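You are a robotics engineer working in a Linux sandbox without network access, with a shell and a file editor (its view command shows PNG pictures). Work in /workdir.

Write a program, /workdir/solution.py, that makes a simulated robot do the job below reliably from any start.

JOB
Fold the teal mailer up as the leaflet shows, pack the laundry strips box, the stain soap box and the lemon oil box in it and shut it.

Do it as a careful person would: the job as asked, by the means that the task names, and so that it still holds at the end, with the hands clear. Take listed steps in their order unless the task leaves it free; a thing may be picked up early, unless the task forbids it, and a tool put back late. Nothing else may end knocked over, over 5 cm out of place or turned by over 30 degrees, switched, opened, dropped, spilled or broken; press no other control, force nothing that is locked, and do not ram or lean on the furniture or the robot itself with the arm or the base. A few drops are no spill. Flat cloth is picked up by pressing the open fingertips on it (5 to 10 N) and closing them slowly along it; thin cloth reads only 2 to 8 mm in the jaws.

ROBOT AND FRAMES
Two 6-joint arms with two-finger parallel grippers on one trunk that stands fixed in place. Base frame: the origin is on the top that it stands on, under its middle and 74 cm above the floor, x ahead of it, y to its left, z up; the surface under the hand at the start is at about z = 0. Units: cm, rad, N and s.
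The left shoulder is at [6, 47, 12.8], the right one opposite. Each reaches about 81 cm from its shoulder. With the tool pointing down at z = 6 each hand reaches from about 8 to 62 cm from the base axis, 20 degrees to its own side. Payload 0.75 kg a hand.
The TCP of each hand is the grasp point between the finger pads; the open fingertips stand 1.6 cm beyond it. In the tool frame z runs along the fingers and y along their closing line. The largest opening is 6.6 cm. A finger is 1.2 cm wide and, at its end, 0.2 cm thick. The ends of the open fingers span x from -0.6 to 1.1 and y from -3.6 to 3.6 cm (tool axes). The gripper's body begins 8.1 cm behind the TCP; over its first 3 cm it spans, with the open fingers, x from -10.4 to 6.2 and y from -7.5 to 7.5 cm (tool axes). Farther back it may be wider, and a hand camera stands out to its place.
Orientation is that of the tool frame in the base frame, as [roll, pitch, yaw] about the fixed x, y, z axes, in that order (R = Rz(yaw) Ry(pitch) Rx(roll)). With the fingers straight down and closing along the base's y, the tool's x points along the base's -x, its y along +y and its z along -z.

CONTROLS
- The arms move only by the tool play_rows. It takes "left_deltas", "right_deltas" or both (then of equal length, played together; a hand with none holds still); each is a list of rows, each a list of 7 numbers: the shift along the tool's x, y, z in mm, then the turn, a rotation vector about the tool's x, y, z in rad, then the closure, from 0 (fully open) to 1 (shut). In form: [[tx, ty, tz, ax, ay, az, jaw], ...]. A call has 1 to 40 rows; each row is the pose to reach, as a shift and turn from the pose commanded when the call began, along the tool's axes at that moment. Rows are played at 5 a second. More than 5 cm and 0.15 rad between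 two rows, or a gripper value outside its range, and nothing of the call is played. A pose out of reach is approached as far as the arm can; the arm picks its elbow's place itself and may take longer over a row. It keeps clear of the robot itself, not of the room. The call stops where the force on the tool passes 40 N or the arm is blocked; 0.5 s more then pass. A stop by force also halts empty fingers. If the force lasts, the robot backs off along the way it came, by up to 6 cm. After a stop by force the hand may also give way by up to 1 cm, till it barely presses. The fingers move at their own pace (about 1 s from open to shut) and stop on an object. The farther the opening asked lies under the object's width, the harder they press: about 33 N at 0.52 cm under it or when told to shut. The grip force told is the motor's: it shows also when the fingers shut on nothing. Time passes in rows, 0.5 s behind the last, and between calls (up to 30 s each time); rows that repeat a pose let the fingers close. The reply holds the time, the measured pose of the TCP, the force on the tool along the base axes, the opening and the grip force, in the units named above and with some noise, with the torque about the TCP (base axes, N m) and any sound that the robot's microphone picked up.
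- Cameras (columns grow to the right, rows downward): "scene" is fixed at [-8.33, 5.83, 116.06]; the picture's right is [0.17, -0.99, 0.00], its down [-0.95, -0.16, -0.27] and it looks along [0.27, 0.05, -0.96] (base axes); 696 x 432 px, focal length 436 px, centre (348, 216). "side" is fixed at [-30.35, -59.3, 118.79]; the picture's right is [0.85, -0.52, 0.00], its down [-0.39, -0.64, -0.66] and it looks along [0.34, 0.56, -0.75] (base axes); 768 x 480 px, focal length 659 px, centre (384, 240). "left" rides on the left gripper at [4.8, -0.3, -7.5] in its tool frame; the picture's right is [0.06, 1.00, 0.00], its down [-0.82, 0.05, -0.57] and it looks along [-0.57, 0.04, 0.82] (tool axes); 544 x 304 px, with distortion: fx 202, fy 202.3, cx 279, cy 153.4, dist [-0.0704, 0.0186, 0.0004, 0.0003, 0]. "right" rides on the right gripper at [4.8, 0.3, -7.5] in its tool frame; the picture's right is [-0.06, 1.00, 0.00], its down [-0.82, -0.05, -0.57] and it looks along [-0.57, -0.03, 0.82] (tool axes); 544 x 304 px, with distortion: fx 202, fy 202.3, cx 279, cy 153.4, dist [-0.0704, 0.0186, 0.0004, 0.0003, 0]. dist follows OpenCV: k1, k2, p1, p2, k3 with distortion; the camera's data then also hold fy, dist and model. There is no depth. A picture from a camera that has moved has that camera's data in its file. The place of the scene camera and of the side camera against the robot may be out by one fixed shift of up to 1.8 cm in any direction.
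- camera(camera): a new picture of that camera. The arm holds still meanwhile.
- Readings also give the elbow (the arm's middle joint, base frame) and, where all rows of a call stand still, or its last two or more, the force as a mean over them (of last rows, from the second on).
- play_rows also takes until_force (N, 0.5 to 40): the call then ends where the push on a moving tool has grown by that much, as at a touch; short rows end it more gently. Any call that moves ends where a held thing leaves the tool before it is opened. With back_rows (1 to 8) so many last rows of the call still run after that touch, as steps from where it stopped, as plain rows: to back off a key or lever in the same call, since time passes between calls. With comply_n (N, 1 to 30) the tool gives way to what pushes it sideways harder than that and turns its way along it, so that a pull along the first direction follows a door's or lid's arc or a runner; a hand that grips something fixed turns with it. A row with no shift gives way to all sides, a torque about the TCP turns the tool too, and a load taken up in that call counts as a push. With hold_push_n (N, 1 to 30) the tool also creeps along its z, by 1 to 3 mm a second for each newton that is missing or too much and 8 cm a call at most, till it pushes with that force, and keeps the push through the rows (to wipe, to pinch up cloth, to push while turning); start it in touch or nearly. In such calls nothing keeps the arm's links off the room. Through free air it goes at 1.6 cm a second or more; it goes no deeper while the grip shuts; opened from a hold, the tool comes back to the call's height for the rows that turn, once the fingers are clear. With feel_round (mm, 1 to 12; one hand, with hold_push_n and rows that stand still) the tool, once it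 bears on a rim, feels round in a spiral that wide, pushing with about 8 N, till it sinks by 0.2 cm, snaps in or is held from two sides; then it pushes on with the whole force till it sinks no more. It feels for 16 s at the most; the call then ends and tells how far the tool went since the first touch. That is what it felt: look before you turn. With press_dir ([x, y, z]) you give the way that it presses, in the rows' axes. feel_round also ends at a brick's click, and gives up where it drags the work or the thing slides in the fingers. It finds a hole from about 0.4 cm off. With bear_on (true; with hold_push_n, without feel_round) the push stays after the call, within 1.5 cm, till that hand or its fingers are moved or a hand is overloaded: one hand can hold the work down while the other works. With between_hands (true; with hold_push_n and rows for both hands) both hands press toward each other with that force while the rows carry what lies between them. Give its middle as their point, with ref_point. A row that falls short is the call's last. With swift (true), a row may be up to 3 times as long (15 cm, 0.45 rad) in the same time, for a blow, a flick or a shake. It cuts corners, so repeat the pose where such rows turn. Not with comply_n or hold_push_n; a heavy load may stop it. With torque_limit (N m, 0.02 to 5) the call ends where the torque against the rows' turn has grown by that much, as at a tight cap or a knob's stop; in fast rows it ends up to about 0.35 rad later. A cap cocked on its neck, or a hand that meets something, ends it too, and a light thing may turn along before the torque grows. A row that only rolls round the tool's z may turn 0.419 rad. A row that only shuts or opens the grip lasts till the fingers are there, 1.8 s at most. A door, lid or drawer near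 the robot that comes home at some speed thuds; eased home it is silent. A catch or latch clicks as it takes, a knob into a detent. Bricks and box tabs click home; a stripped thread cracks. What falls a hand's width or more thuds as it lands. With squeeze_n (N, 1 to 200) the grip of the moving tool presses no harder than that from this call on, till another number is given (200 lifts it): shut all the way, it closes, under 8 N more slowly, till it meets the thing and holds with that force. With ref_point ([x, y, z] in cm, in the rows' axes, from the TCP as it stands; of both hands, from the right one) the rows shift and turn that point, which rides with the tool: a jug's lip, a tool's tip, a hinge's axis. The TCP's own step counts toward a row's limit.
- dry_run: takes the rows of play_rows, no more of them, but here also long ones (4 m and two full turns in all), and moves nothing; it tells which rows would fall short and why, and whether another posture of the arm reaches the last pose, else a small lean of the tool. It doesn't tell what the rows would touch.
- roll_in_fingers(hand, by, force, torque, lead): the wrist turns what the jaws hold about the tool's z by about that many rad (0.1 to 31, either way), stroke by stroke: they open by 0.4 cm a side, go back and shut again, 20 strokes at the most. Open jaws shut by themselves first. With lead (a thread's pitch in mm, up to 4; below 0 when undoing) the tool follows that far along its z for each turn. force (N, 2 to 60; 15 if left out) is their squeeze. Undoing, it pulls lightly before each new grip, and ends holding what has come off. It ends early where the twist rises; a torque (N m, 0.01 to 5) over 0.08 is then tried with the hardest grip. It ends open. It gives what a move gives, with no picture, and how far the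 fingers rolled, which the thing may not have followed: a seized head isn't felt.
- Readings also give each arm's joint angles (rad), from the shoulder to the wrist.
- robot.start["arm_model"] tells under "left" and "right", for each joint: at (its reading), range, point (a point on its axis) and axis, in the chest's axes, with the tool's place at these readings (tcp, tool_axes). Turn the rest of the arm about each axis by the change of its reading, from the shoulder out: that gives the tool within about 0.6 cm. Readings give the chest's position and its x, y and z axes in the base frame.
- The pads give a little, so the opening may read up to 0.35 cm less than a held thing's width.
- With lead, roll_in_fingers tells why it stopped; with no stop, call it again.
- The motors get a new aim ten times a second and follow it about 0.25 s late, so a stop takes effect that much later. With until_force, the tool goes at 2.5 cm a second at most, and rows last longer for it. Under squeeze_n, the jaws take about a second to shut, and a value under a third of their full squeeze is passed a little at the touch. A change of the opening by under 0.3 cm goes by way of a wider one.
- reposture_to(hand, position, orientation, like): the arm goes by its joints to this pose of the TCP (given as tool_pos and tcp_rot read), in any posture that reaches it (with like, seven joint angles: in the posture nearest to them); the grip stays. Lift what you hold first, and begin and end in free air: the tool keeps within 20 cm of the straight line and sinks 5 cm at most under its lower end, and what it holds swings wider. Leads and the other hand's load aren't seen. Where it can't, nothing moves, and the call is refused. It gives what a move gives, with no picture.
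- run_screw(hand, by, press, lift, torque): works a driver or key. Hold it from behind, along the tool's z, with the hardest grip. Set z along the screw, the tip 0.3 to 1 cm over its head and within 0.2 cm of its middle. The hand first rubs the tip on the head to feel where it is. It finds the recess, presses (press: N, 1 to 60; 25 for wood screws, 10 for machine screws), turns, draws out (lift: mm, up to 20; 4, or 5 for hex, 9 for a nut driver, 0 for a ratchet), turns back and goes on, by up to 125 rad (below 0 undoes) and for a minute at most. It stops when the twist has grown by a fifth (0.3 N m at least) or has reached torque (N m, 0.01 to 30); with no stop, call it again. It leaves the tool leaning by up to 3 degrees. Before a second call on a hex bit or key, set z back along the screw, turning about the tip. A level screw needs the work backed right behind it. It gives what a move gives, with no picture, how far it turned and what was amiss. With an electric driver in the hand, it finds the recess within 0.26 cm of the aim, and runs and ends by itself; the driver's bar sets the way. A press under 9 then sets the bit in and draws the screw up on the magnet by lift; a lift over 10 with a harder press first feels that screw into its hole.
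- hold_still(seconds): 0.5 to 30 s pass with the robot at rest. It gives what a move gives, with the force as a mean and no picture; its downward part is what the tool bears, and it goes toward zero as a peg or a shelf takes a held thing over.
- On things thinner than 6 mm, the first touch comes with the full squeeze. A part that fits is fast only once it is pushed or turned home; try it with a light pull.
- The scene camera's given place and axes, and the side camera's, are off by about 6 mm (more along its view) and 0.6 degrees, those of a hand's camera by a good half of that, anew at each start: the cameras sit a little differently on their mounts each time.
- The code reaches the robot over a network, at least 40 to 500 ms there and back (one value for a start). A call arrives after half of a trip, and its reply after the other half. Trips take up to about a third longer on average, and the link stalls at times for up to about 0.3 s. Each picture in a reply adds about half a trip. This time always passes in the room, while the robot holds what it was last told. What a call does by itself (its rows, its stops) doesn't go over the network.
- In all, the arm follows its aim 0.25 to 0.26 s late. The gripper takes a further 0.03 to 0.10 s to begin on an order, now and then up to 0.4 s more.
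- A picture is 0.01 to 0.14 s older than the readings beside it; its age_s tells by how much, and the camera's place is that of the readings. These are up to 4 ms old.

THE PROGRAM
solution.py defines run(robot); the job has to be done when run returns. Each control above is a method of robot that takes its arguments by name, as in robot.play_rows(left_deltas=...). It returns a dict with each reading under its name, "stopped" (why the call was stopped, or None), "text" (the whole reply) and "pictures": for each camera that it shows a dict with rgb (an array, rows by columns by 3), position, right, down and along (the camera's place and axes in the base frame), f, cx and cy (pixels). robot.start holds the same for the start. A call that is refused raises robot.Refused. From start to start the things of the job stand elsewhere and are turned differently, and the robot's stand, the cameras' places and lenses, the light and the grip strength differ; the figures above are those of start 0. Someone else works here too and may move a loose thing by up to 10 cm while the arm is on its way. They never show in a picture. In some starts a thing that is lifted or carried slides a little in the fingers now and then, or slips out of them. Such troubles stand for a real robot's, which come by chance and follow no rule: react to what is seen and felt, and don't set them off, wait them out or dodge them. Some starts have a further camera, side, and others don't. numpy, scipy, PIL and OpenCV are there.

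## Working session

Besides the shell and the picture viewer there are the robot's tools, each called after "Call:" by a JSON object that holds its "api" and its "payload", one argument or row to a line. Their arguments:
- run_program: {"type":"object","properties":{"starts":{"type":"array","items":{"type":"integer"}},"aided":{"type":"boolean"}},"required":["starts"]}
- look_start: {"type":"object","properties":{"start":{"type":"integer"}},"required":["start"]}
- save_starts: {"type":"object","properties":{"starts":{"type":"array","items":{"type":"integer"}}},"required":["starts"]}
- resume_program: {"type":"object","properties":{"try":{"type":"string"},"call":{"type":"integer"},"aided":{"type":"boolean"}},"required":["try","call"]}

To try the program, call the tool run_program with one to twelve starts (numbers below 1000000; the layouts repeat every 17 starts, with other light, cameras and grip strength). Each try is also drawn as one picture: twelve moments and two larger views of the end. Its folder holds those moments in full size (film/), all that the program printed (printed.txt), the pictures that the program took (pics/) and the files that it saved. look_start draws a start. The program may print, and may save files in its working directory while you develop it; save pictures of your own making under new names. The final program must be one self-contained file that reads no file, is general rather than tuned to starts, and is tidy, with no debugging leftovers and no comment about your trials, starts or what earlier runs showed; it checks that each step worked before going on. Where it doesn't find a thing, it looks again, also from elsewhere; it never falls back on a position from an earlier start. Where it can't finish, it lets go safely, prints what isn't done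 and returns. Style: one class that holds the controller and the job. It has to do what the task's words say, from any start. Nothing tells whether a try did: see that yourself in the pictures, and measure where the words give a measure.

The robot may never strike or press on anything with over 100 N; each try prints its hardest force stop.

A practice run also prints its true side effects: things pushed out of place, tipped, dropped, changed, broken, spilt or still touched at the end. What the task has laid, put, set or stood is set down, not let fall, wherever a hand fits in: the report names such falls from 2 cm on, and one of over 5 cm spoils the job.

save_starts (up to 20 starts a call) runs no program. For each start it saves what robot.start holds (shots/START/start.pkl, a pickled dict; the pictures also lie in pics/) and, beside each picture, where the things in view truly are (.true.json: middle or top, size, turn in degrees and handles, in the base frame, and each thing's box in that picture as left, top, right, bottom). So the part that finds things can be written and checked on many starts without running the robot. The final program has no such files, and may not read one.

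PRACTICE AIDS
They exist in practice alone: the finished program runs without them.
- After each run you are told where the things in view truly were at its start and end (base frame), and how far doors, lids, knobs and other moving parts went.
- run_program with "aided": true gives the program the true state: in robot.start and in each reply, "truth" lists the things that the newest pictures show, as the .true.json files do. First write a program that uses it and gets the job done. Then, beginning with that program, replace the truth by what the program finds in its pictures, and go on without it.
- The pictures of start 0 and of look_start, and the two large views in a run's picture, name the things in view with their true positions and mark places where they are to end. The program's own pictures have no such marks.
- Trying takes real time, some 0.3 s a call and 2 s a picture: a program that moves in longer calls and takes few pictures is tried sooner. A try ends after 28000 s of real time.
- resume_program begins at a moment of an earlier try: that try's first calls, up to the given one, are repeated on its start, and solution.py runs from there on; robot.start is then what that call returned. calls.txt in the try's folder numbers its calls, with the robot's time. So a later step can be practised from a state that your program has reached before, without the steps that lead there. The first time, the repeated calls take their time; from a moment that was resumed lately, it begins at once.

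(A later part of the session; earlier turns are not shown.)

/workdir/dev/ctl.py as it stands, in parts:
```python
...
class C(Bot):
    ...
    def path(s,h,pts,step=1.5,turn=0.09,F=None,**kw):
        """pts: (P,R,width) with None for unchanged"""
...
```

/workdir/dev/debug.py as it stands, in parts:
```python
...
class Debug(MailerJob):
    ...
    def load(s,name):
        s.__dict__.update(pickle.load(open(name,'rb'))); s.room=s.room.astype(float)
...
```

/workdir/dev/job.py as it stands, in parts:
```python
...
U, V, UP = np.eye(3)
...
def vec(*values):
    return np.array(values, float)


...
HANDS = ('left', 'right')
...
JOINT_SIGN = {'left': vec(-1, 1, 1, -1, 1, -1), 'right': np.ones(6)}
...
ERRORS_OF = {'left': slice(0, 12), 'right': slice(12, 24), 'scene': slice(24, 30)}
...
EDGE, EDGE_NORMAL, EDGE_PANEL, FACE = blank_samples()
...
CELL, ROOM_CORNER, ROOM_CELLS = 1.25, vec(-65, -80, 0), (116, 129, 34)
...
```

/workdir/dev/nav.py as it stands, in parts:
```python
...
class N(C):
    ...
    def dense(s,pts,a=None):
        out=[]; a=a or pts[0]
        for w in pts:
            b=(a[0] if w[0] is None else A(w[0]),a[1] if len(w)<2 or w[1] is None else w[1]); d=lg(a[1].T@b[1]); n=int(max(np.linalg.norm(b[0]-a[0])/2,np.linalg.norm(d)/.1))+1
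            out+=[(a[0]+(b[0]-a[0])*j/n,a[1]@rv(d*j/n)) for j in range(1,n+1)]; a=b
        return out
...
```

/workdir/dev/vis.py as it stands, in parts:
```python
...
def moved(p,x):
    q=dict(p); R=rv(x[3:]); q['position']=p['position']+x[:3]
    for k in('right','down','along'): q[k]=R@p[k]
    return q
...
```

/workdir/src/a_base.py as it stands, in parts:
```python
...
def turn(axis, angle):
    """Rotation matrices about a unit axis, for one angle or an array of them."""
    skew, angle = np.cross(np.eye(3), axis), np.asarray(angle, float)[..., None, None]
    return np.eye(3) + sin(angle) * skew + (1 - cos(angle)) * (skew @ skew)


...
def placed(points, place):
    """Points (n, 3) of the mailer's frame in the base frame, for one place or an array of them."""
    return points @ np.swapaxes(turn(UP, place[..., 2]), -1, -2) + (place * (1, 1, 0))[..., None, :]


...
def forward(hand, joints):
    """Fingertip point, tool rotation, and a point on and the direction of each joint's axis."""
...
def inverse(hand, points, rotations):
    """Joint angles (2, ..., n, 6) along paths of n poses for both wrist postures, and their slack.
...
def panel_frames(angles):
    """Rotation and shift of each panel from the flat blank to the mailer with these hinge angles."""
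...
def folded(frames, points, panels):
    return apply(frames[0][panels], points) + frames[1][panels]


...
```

View /workdir/tmp/a.png

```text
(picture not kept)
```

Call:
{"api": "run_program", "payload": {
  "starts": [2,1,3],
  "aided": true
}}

```text
start 2: the program ran to its end; ended at 221 s after 172 calls; force stops 0; side effects: none; picture: runs/053_start2/film.png
truly, at the start (base frame, cm): teal mailer middle [10.8, 20.3, 0.2], turned -111.0 degrees; laundry strips box middle [27.7, -22.1, 1.7], turned -76.0 degrees; teal mailer inside top [11.2, 20.2, 0.3], turned -111.0 degrees; stain soap box middle [18.9, -24.3, 1.8], turned -76.0 degrees; lemon oil box middle [10.7, -26.4, 1.8], turned -76.0 degrees; teal mailer tuck flap middle [38.0, 9.8, 0.2], turned to -0.0 degrees (shut 90.0, open 0.0); teal mailer lid middle [29.2, 13.2, 0.2], turned to -0.0 degrees (shut 90.0, open 0.0); teal mailer right lid wing middle [25.0, 2.1, 0.2], turned to 0.0 degrees (shut 90.0, open 0.0); teal mailer left lid wing middle [33.6, 24.2, 0.2], turned to 0.0 degrees (shut 90.0, open 0.0); teal mailer back wall middle [20.1, 16.7, 0.2], turned to -0.0 degrees (shut 90.0, open 0.0); small black board middle [19.2, -24.3, 0.5], turned -76.0 degrees; teal mailer right back ear middle [15.3, 4.8, 0.2], turned to 0.0 degrees (shut 90.0, open 0.0); teal mailer left back ear middle [24.6, 28.8, 0.2], turned to 0.0 degrees (shut 90.0, open 0.0); teal mailer right outer wall middle [5.8, 7.4, 0.2], turned to 0.0 degrees (shut 90.0, open 0.0); teal mailer left outer wall middle [15.9, 33.3, 0.2], turned to 0.0 degrees (shut 90.0, open 0.0); teal mailer right wall top middle [4.4, 3.8, 0.2], turned to 0.0 degrees (shut 90.0, open 0.0)
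truly, at the end (base frame, cm): teal mailer middle [31.2, 13.8, 5.2], turned -105.0 degrees; laundry strips box middle [27.7, -22.1, 1.7], turned -76.0 degrees; teal mailer inside top [31.6, 13.7, 5.0], turned -105.0 degrees; stain soap box middle [18.9, -24.3, 1.8], turned -76.0 degrees; lemon oil box middle [10.7, -26.4, 1.8], turned -76.0 degrees; teal mailer right lid wing middle [45.0, -2.2, 0.2], turned to 0.3 degrees (shut 90.0, open 0.0); teal mailer front wall middle [25.3, 15.3, 13.0], turned to 3.1 degrees (shut 90.0, open 0.0); teal mailer lid middle [48.0, 9.2, 0.2], turned to 0.4 degrees (shut 90.0, open 0.0); teal mailer tuck flap middle [57.1, 6.8, 0.2], turned to 0.2 degrees (shut 90.0, open 0.0); teal mailer right back ear middle [35.0, -0.6, 0.2], turned to 0.2 degrees (shut 90.0, open 0.0); teal mailer left front ear middle [28.7, 27.8, 12.9], turned to 0.1 degrees (shut 90.0, open 0.0); teal mailer back wall middle [38.5, 11.8, 0.2], turned to 50.6 degrees (shut 90.0, open 0.0); teal mailer right front ear middle [22.0, 2.9, 12.9], turned to 0.0 degrees (shut 90.0, open 0.0); teal mailer right outer wall middle [27.6, 0.3, 5.2], turned to 0.0 degrees (shut 90.0, open 0.0); teal mailer right wall top middle [26.6, -3.4, 5.2], turned to -0.0 degrees (shut 90.0, open 0.0); teal mailer right inner wall middle [25.6, -7.1, 5.2], turned to -0.0 degrees (shut 90.0, open 0.0)
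truly, parts that move: teal mailer tuck flap turns from 90 (shut) to 0 (open) degrees: -0 at the start, -0 to 0.2 on the way, 0.2 at the end; teal mailer lid turns from 90 (shut) to 0 (open) degrees: -0 at the start, -0.1 to 4.3 on the way, 0.4 at the end; teal mailer right lid wing turns from 90 (shut) to 0 (open) degrees: 0 at the start, 0 to 0.3 on the way, 0.3 at the end; teal mailer left lid wing turns from 90 (shut) to 0 (open) degrees: 0 at the start, 0 to 0.1 on the way, 0.1 at the end; teal mailer back wall turns from 90 (shut) to 0 (open) degrees: -0 at the start, -1.1 to 84 on the way, 50.6 at the end; teal mailer right back ear turns from 90 (shut) to 0 (open) degrees: 0 at the start, 0 to 0.2 on the way, 0.2 at the end; teal mailer left back ear turns from 90 (shut) to 0 (open) degrees: 0 at the start, 0 to 0 on the way, 0 at the end; teal mailer right outer wall turns from 90 (shut) to 0 (open) degrees: 0 at the start, 0 to 0.2 on the way, 0 at the end

start 1: the program ran to its end; ended at 92 s after 67 calls; force stops 1, the hardest at 40 N; side effects: none; picture: runs/053_start1/film.png
truly, at the start (base frame, cm): teal mailer middle [10.0, -22.6, 0.2], turned 87.0 degrees; laundry strips box middle [5.9, 29.0, 1.7], turned -11.0 degrees; teal mailer inside top [9.6, -22.5, 0.3], turned 87.0 degrees; stain soap box middle [4.1, 20.1, 1.8], turned -11.0 degrees; lemon oil box middle [2.4, 11.8, 1.8], turned -11.0 degrees; teal mailer front wall middle [19.9, -23.0, 0.2], turned to 0.0 degrees (shut 90.0, open 0.0); teal mailer right front ear middle [20.4, -10.2, 0.2], turned to 0.0 degrees (shut 90.0, open 0.0); teal mailer right inner wall middle [11.0, -1.0, 0.2], turned to 0.0 degrees (shut 90.0, open 0.0); teal mailer right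 wall top middle [10.9, -4.8, 0.2], turned to 0.0 degrees (shut 90.0, open 0.0); teal mailer right outer wall middle [10.7, -8.7, 0.2], turned to 0.0 degrees (shut 90.0, open 0.0); teal mailer left front ear middle [19.2, -35.9, 0.2], turned to -0.0 degrees (shut 90.0, open 0.0); small black board middle [4.2, 20.4, 0.5], turned -11.0 degrees; teal mailer left outer wall middle [9.3, -36.4, 0.2], turned to 0.0 degrees (shut 90.0, open 0.0); teal mailer right back ear middle [0.8, -9.2, 0.2], turned to 0.0 degrees (shut 90.0, open 0.0); teal mailer back wall middle [0.0, -22.1, 0.2], turned to -0.0 degrees (shut 90.0, open 0.0)
truly, at the end (base frame, cm): teal mailer middle [5.2, -20.0, 0.2], turned 87.0 degrees; laundry strips box middle [5.9, 29.0, 1.7], turned -11.0 degrees; teal mailer inside top [4.8, -19.9, 0.3], turned 87.0 degrees; stain soap box middle [4.1, 20.1, 1.8], turned -11.0 degrees; lemon oil box middle [2.4, 11.8, 1.8], turned -11.0 degrees; teal mailer front wall middle [15.1, -20.4, 0.2], turned to 0.1 degrees (shut 90.0, open 0.0); teal mailer back wall middle [-4.8, -19.5, 0.2], turned to 0.0 degrees (shut 90.0, open 0.0); teal mailer right outer wall middle [5.8, -6.1, 0.2], turned to 0.0 degrees (shut 90.0, open 0.0); teal mailer left outer wall middle [4.6, -33.8, 0.2], turned to 0.0 degrees (shut 90.0, open 0.0); teal mailer right front ear middle [15.6, -7.5, 0.2], turned to 0.0 degrees (shut 90.0, open 0.0); teal mailer left front ear middle [14.4, -33.3, 0.2], turned to 0.0 degrees (shut 90.0, open 0.0); teal mailer right back ear middle [-4.0, -6.6, 0.2], turned to 0.0 degrees (shut 90.0, open 0.0); teal mailer left back ear middle [-5.2, -32.4, 0.2], turned to 0.0 degrees (shut 90.0, open 0.0); teal mailer right wall top middle [6.0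, -2.2, 0.2], turned to -0.0 degrees (shut 90.0, open 0.0); teal mailer left wall top middle [4.4, -37.7, 0.2], turned to 0.0 degrees (shut 90.0, open 0.0); teal mailer lid middle [-14.5, -19.1, 0.2], turned to -0.0 degrees (shut 90.0, open 0.0)
truly, parts that move: teal mailer front wall turns from 90 (shut) to 0 (open) degrees: 0 at the start, 0 to 0.1 on the way, 0.1 at the end; teal mailer right front ear turns from 90 (shut) to 0 (open) degrees: 0 at the start, 0 to 0 on the way, 0 at the end; teal mailer right inner wall turns from 90 (shut) to 0 (open) degrees: 0 at the start, 0 to 0 on the way, 0 at the end; teal mailer right wall top turns from 90 (shut) to 0 (open) degrees: 0 at the start, 0 to 0 on the way, -0 at the end; teal mailer right outer wall turns from 90 (shut) to 0 (open) degrees: 0 at the start, 0 to 0 on the way, 0 at the end; teal mailer left front ear turns from 90 (shut) to 0 (open) degrees: -0 at the start, -0 to -0 on the way, 0 at the end; teal mailer left outer wall turns from 90 (shut) to 0 (open) degrees: 0 at the start, 0 to 0 on the way, 0 at the end; teal mailer right back ear turns from 90 (shut) to 0 (open) degrees: 0 at the start, 0 to 0 on the way, 0 at the end

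start 3: the program ran to its end; ended at 548 s after 329 calls; force stops 1, the hardest at 40 N; side effects: none; picture: runs/053_start3/film.png
truly, at the start (base frame, cm): teal mailer middle [6.5, 22.9, 0.2], turned -78.0 degrees; laundry strips box middle [26.9, -7.0, 1.7], turned -23.0 degrees; teal mailer inside top [6.9, 23.0, 0.3], turned -78.0 degrees; stain soap box middle [23.4, -15.4, 1.8], turned -23.0 degrees; lemon oil box middle [20.1, -23.2, 1.8], turned -23.0 degrees; small black board middle [23.5, -15.1, 0.5], turned -23.0 degrees; teal mailer tuck flap middle [35.0, 28.9, 0.2], turned to -0.0 degrees (shut 90.0, open 0.0); teal mailer lid middle [25.8, 27.0, 0.2], turned to -0.0 degrees (shut 90.0, open 0.0); teal mailer left lid wing middle [23.4, 38.6, 0.2], turned to 0.0 degrees (shut 90.0, open 0.0); teal mailer right lid wing middle [28.3, 15.4, 0.2], turned to 0.0 degrees (shut 90.0, open 0.0); teal mailer back wall middle [16.2, 24.9, 0.2], turned to -0.0 degrees (shut 90.0, open 0.0); teal mailer right inner wall middle [10.9, 1.7, 0.2], turned to 0.0 degrees (shut 90.0, open 0.0); teal mailer right back ear middle [18.7, 12.3, 0.2], turned to 0.0 degrees (shut 90.0, open 0.0); teal mailer right wall top middle [10.2, 5.5, 0.2], turned to 0.0 degrees (shut 90.0, open 0.0); teal mailer left back ear middle [13.4, 37.5, 0.2], turned to 0.0 degrees (shut 90.0, open 0.0); teal mailer right outer wall middle [9.4, 9.3, 0.2], turned to 0.0 degrees (shut 90.0, open 0.0)
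truly, at the end (base frame, cm): teal mailer middle [27.5, 25.8, 0.2], turned -112.0 degrees; laundry strips box middle [27.0, -7.0, 1.7], turned -23.0 degrees; teal mailer inside top [27.9, 25.7, 0.3], turned -112.0 degrees; stain soap box middle [23.4, -15.4, 1.8], turned -23.0 degrees; lemon oil box middle [20.1, -23.2, 1.8], turned -23.0 degrees; teal mailer right wall top middle [20.8, 9.4, 0.2], turned to 0.0 degrees (shut 90.0, open 0.0); teal mailer right outer wall middle [22.3, 13.0, 0.2], turned to -0.0 degrees (shut 90.0, open 0.0); teal mailer right inner wall middle [19.4, 5.8, 0.2], turned to 0.0 degrees (shut 90.0, open 0.0); teal mailer right back ear middle [31.7, 10.2, 0.2], turned to 0.0 degrees (shut 90.0, open 0.0); teal mailer right front ear middle [13.6, 17.6, 0.2], turned to 0.3 degrees (shut 90.0, open 0.0); teal mailer front wall middle [18.3, 29.6, 0.2], turned to -0.5 degrees (shut 90.0, open 0.0); teal mailer back wall middle [36.7, 22.1, 0.2], turned to 0.2 degrees (shut 90.0, open 0.0); teal mailer right lid wing middle [41.4, 7.4, 0.2], turned to 0.2 degrees (shut 90.0, open 0.0); teal mailer left front ear middle [23.3, 41.5, 0.2], turned to 0.2 degrees (shut 90.0, open 0.0); teal mailer left outer wall middle [32.8, 38.7, 0.2], turned to 0.0 degrees (shut 90.0, open 0.0); small black board middle [23.6, -15.1, 0.5], turned -23.0 degrees
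truly, parts that move: teal mailer tuck flap turns from 90 (shut) to 0 (open) degrees: -0 at the start, -0 to -0 on the way, 0 at the end; teal mailer lid turns from 90 (shut) to 0 (open) degrees: -0 at the start, -0.1 to -0 on the way, -0 at the end; teal mailer left lid wing turns from 90 (shut) to 0 (open) degrees: 0 at the start, 0 to 0.2 on the way, 0.2 at the end; teal mailer right lid wing turns from 90 (shut) to 0 (open) degrees: 0 at the start, 0 to 0.2 on the way, 0.2 at the end; teal mailer back wall turns from 90 (shut) to 0 (open) degrees: -0 at the start, -0.1 to 0.2 on the way, 0.2 at the end; teal mailer right inner wall turns from 90 (shut) to 0 (open) degrees: 0 at the start, 0 to 0.1 on the way, 0 at the end; teal mailer right back ear turns from 90 (shut) to 0 (open) degrees: 0 at the start, 0 to 0.1 on the way, 0 at the end; teal mailer right wall top turns from 90 (shut) to 0 (open) degrees: 0 at the start, -0.1 to 0.1 on the way, 0 at the end
```

```bash
cd /workdir; for d in $(ls -d runs/* | tail -3); do echo $d; cat $d/log.txt | cut -c1-170; done
```

```text
runs/053_start1
0 == 0 find the blank and pull it into the open  cpu 0
50 calib 1334 0.22 9.9,-22.5,88 off 0.1,-0.1,-1 
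50   plan [-31.5 -27.5  45. ] c-0.2 right#4/8 m2.1 r0.4
54  glance 9.9,-22.5,88 off 0.1,-0.1,-1 
57    hold r [0.   2.   0.51] [ 0.    0.34 -0.94] w 6.6 F [ 2. -6. 24.]
58   STOP play_rows stopped in row 8 (right hand): the force on the tool passed its limit at 40 N (the readings are from after the []
58 Starting the step afresh: stopped in row 8 (right hand): the force on the tool passed its limit at 40 N (the readings are from after the stop); the commanded pose is n
62   REFUSED reposture_to it found no way there; nothing moved
64   REFUSED reposture_to it found no way there; nothing moved
66   REFUSED reposture_to it found no way there; nothing moved
66 Looking again: it found no way there; nothing moved
67   STOP reposture_to stopped (left hand): the arm was blocked (hand on the robot's body); the commanded pose is now the measured on []
67 Stopped, since stopped (left hand): the arm was blocked (hand on the robot's body); the commanded pose is now the measured one. Not done: find the blank and pull it in
67 cpu 10
runs/053_start2
0 == 0 find the blank and pull it into the open  cpu 0
26 calib 1360 0.28 10.2,20.5,-111 off 0.6,-0.2,-0 
26   plan [  23.5   20.  -105. ] c1.0 left#4/8 m2.1 r1.8
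30  glance 10.2,20.5,-111 off 0.6,-0.2,-0 
33    hold l [0.  2.  0.3] [ 0.  0. -1.] w 6.54 F [-2.  6. 24.]
40 look 22.6,19.6,-109 off 0.7,-0.2,-0 
40    slid [  10.17   20.47 -110.99] -> [  22.56   19.59 -109.  ]
40   plan stay c1.0 left#4/8 m2.1 r1.7
45 look 22.6,19.6,-109 off 0.7,-0.2,0 
45   plan stay c1.0 left#4/8 m2.1 r1.7
74 calib 1949 0.25 22.8,19.5,-109 off 0.5,-0.1,-0 
77 look 22.7,19.5,-109 off 0.6,-0.1,-0 
77 == 1 lift the front wall off the table  cpu 14
77   plan stay c1.0 left#5/8 m2.1 r1.7
81  glance 22.7,19.6,-109 off 0.6,-0.2,-0 
96 look 22.6,19.5,-109 off 0.5,-0.2,-0 
96   plan stay c1.0 left#4/8 m2.0 r1.7
101  glance 22.5,19.5,-109 off 0.6,-0.2,-0 
112   STOP reposture_to stopped (left hand): the arm was blocked (hand on the other arm); the commanded pose is now the measured one []
112 Starting the step afresh: stopped (left hand): the arm was blocked (hand on the other arm); the commanded pose is now the measured one
117 look 22.5,19.4,-109 off 0.6,-0.2,-0 F=8/9
117   plan stay c1.0 left#5/8 m2.2 r1.5
121  glance 22.5,19.4,-109 off 0.6,-0.2,-0 
136 look 22.7,19.2,-108 off 0.5,-0.2,-1 F=23/23
136 == 2 raise the back wall  cpu 19
136   plan [  28.5   15.  -105. ] c0.8 left#18/24 m2.3 r0.9 right#53/120 m1.4 r0.9
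140  glance 22.7,19.2,-109 off 0.5,-0.2,-0 
143    hold l [0.  2.  0.3] [ 0.  0. -1.] w 6.51 F [-4.  5. 20.]
150 look 28.3,14.6,-105 off 0.5,-0.3,0 
150    slid [  22.69   19.19 -108.42] -> [  28.28   14.58 -105.02]
150   plan stay c0.7 left#18/24 m2.3 r1.0 right#51/120 m1.4 r1.1
158  glance 28.4,14.5,-105 off 0.4,-0.2,-0 
161    hold r [ 5.  23.   0.3] [-0.5  -0.   -0.87] w 0.0 F [-2. -3. 18.]
166   REFUSED play_rows row 1 steps farther than a row can; nothing moved
172 Stopped, since row 1 steps farther than a row can; nothing moved. Not done: raise the back wall; raise the front wall
172 cpu 34
runs/053_start3
0 == 0 find the blank and pull it into the open  cpu 0
21 calib 1276 0.30 5.9,22.7,-78 off 0.6,0.2,-0 
21   plan [  28.5   27.5 -105. ] c0.7 left#5/8 m2.1 r0.9
26  glance 5.9,22.7,-78 off 0.6,0.2,-0 
29    hold l [0.  2.  0.3] [ 0.  0. -1.] w 6.46 F [-0.  5. 20.]
30   STOP play_rows stopped in row 7 (left hand): the force on the tool passed its limit at 40 N (the readings are from after the  []
30 Starting the step afresh: stopped in row 7 (left hand): the force on the tool passed its limit at 40 N (the readings are from after the stop); the commanded pose is no
38 look 8.6,20.8,-78 off 0.6,0.3,-1 
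38   plan [  26.    22.5 -120. ] c0.7 left#5/8 m2.1 r1.1
38   plan [  26.    22.5 -120. ] c0.7 left#5/8 m2.1 r1.1
43  glance 8.6,20.9,-79 off 0.6,0.2,-0 
46    hold l [0.  2.  0.3] [ 0.  0. -1.] w 6.51 F [-2.  5. 21.]
53 look 23.2,22.0,-109 off 0.7,0.2,-1 
53    slid [  8.61  20.82 -78.29] -> [  23.22   22.02 -109.41]
53   plan stay c0.4 left#6/8 m2.1 r0.5
58 look 23.2,22.0,-109 off 0.7,0.2,-1 
58   plan stay c0.4 left#6/8 m2.1 r0.5
96   tight transit left -0.3
120 calib 1932 0.37 23.3,22.0,-109 off 0.6,0.2,-1 
123 look 23.3,22.0,-109 off 0.6,0.2,-1 
123 == 1 lift the front wall off the table  cpu 17
123   plan [  28.5   27.5 -105. ] c0.9 left#4/8 m2.1 r0.9
127  glance 23.4,22.0,-109 off 0.5,0.2,-1 
130    hold l [0.  2.  0.3] [ 0.  0. -1.] w 6.48 F [-5.  3. 18.]
137 look 27.7,26.2,-112 off 0.6,0.1,-0 
137    slid [  23.31   22.02 -109.42] -> [  27.68   26.17 -111.87]
137   plan stay c0.6 left#4/8 m2.1 r0.8
141  glance 27.7,26.2,-112 off 0.6,0.1,-0 
156 look 27.5,26.2,-112 off 0.7,0.1,0 
156   plan stay c0.6 left#4/8 m2.0 r0.9
161  glance 27.5,26.2,-112 off 0.7,0.1,-0 
174 look 27.3,26.2,-112 off 0.7,0.1,0 
174   plan stay c0.6 left#4/8 m2.2 r0.8
179  glance 27.3,26.2,-112 off 0.7,0.1,0 
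194 look 27.0,26.1,-112 off 0.7,0.2,0 
194   plan stay c0.6 left#4/8 m2.1 r0.8
199  glance 27.0,26.2,-112 off 0.7,0.1,0 
214 look 27.0,26.0,-112 off 0.7,0.1,-1 
214   plan stay c0.6 left#4/8 m2.0 r0.9
219  glance 27.1,26.0,-112 off 0.6,0.1,-1 
232 look 27.3,25.8,-112 off 0.6,0.2,-0 
232   plan stay c0.6 left#4/8 m2.2 r0.8
236  glance 27.3,25.9,-112 off 0.6,0.1,-0 
251 look 27.3,25.8,-112 off 0.6,0.1,-0 
251   plan stay c0.6 left#4/8 m2.1 r0.9
256  glance 27.2,25.8,-112 off 0.7,0.1,-0 
271 look 27.2,25.7,-112 off 0.6,0.2,-0 
271   plan stay c0.9 left#4/8 m2.0 r0.9
276  glance 27.2,25.8,-112 off 0.6,0.1,-0 
289 look 27.1,25.8,-112 off 0.7,0.1,-0 
289   plan stay c0.6 left#4/8 m2.2 r0.8
294  glance 27.1,25.8,-112 off 0.7,0.1,-0 
309 look 26.9,25.7,-112 off 0.7,0.1,-0 
309   plan stay c0.6 left#4/8 m2.1 r0.9
314  glance 26.9,25.7,-112 off 0.7,0.1,-0 
329 look 26.9,25.7,-112 off 0.6,0.1,-0 
329 Stopped, since it did not take in 10 tries. Not done: lift the front wall off the table; raise the back wall; raise the front wall
329 cpu 41
```

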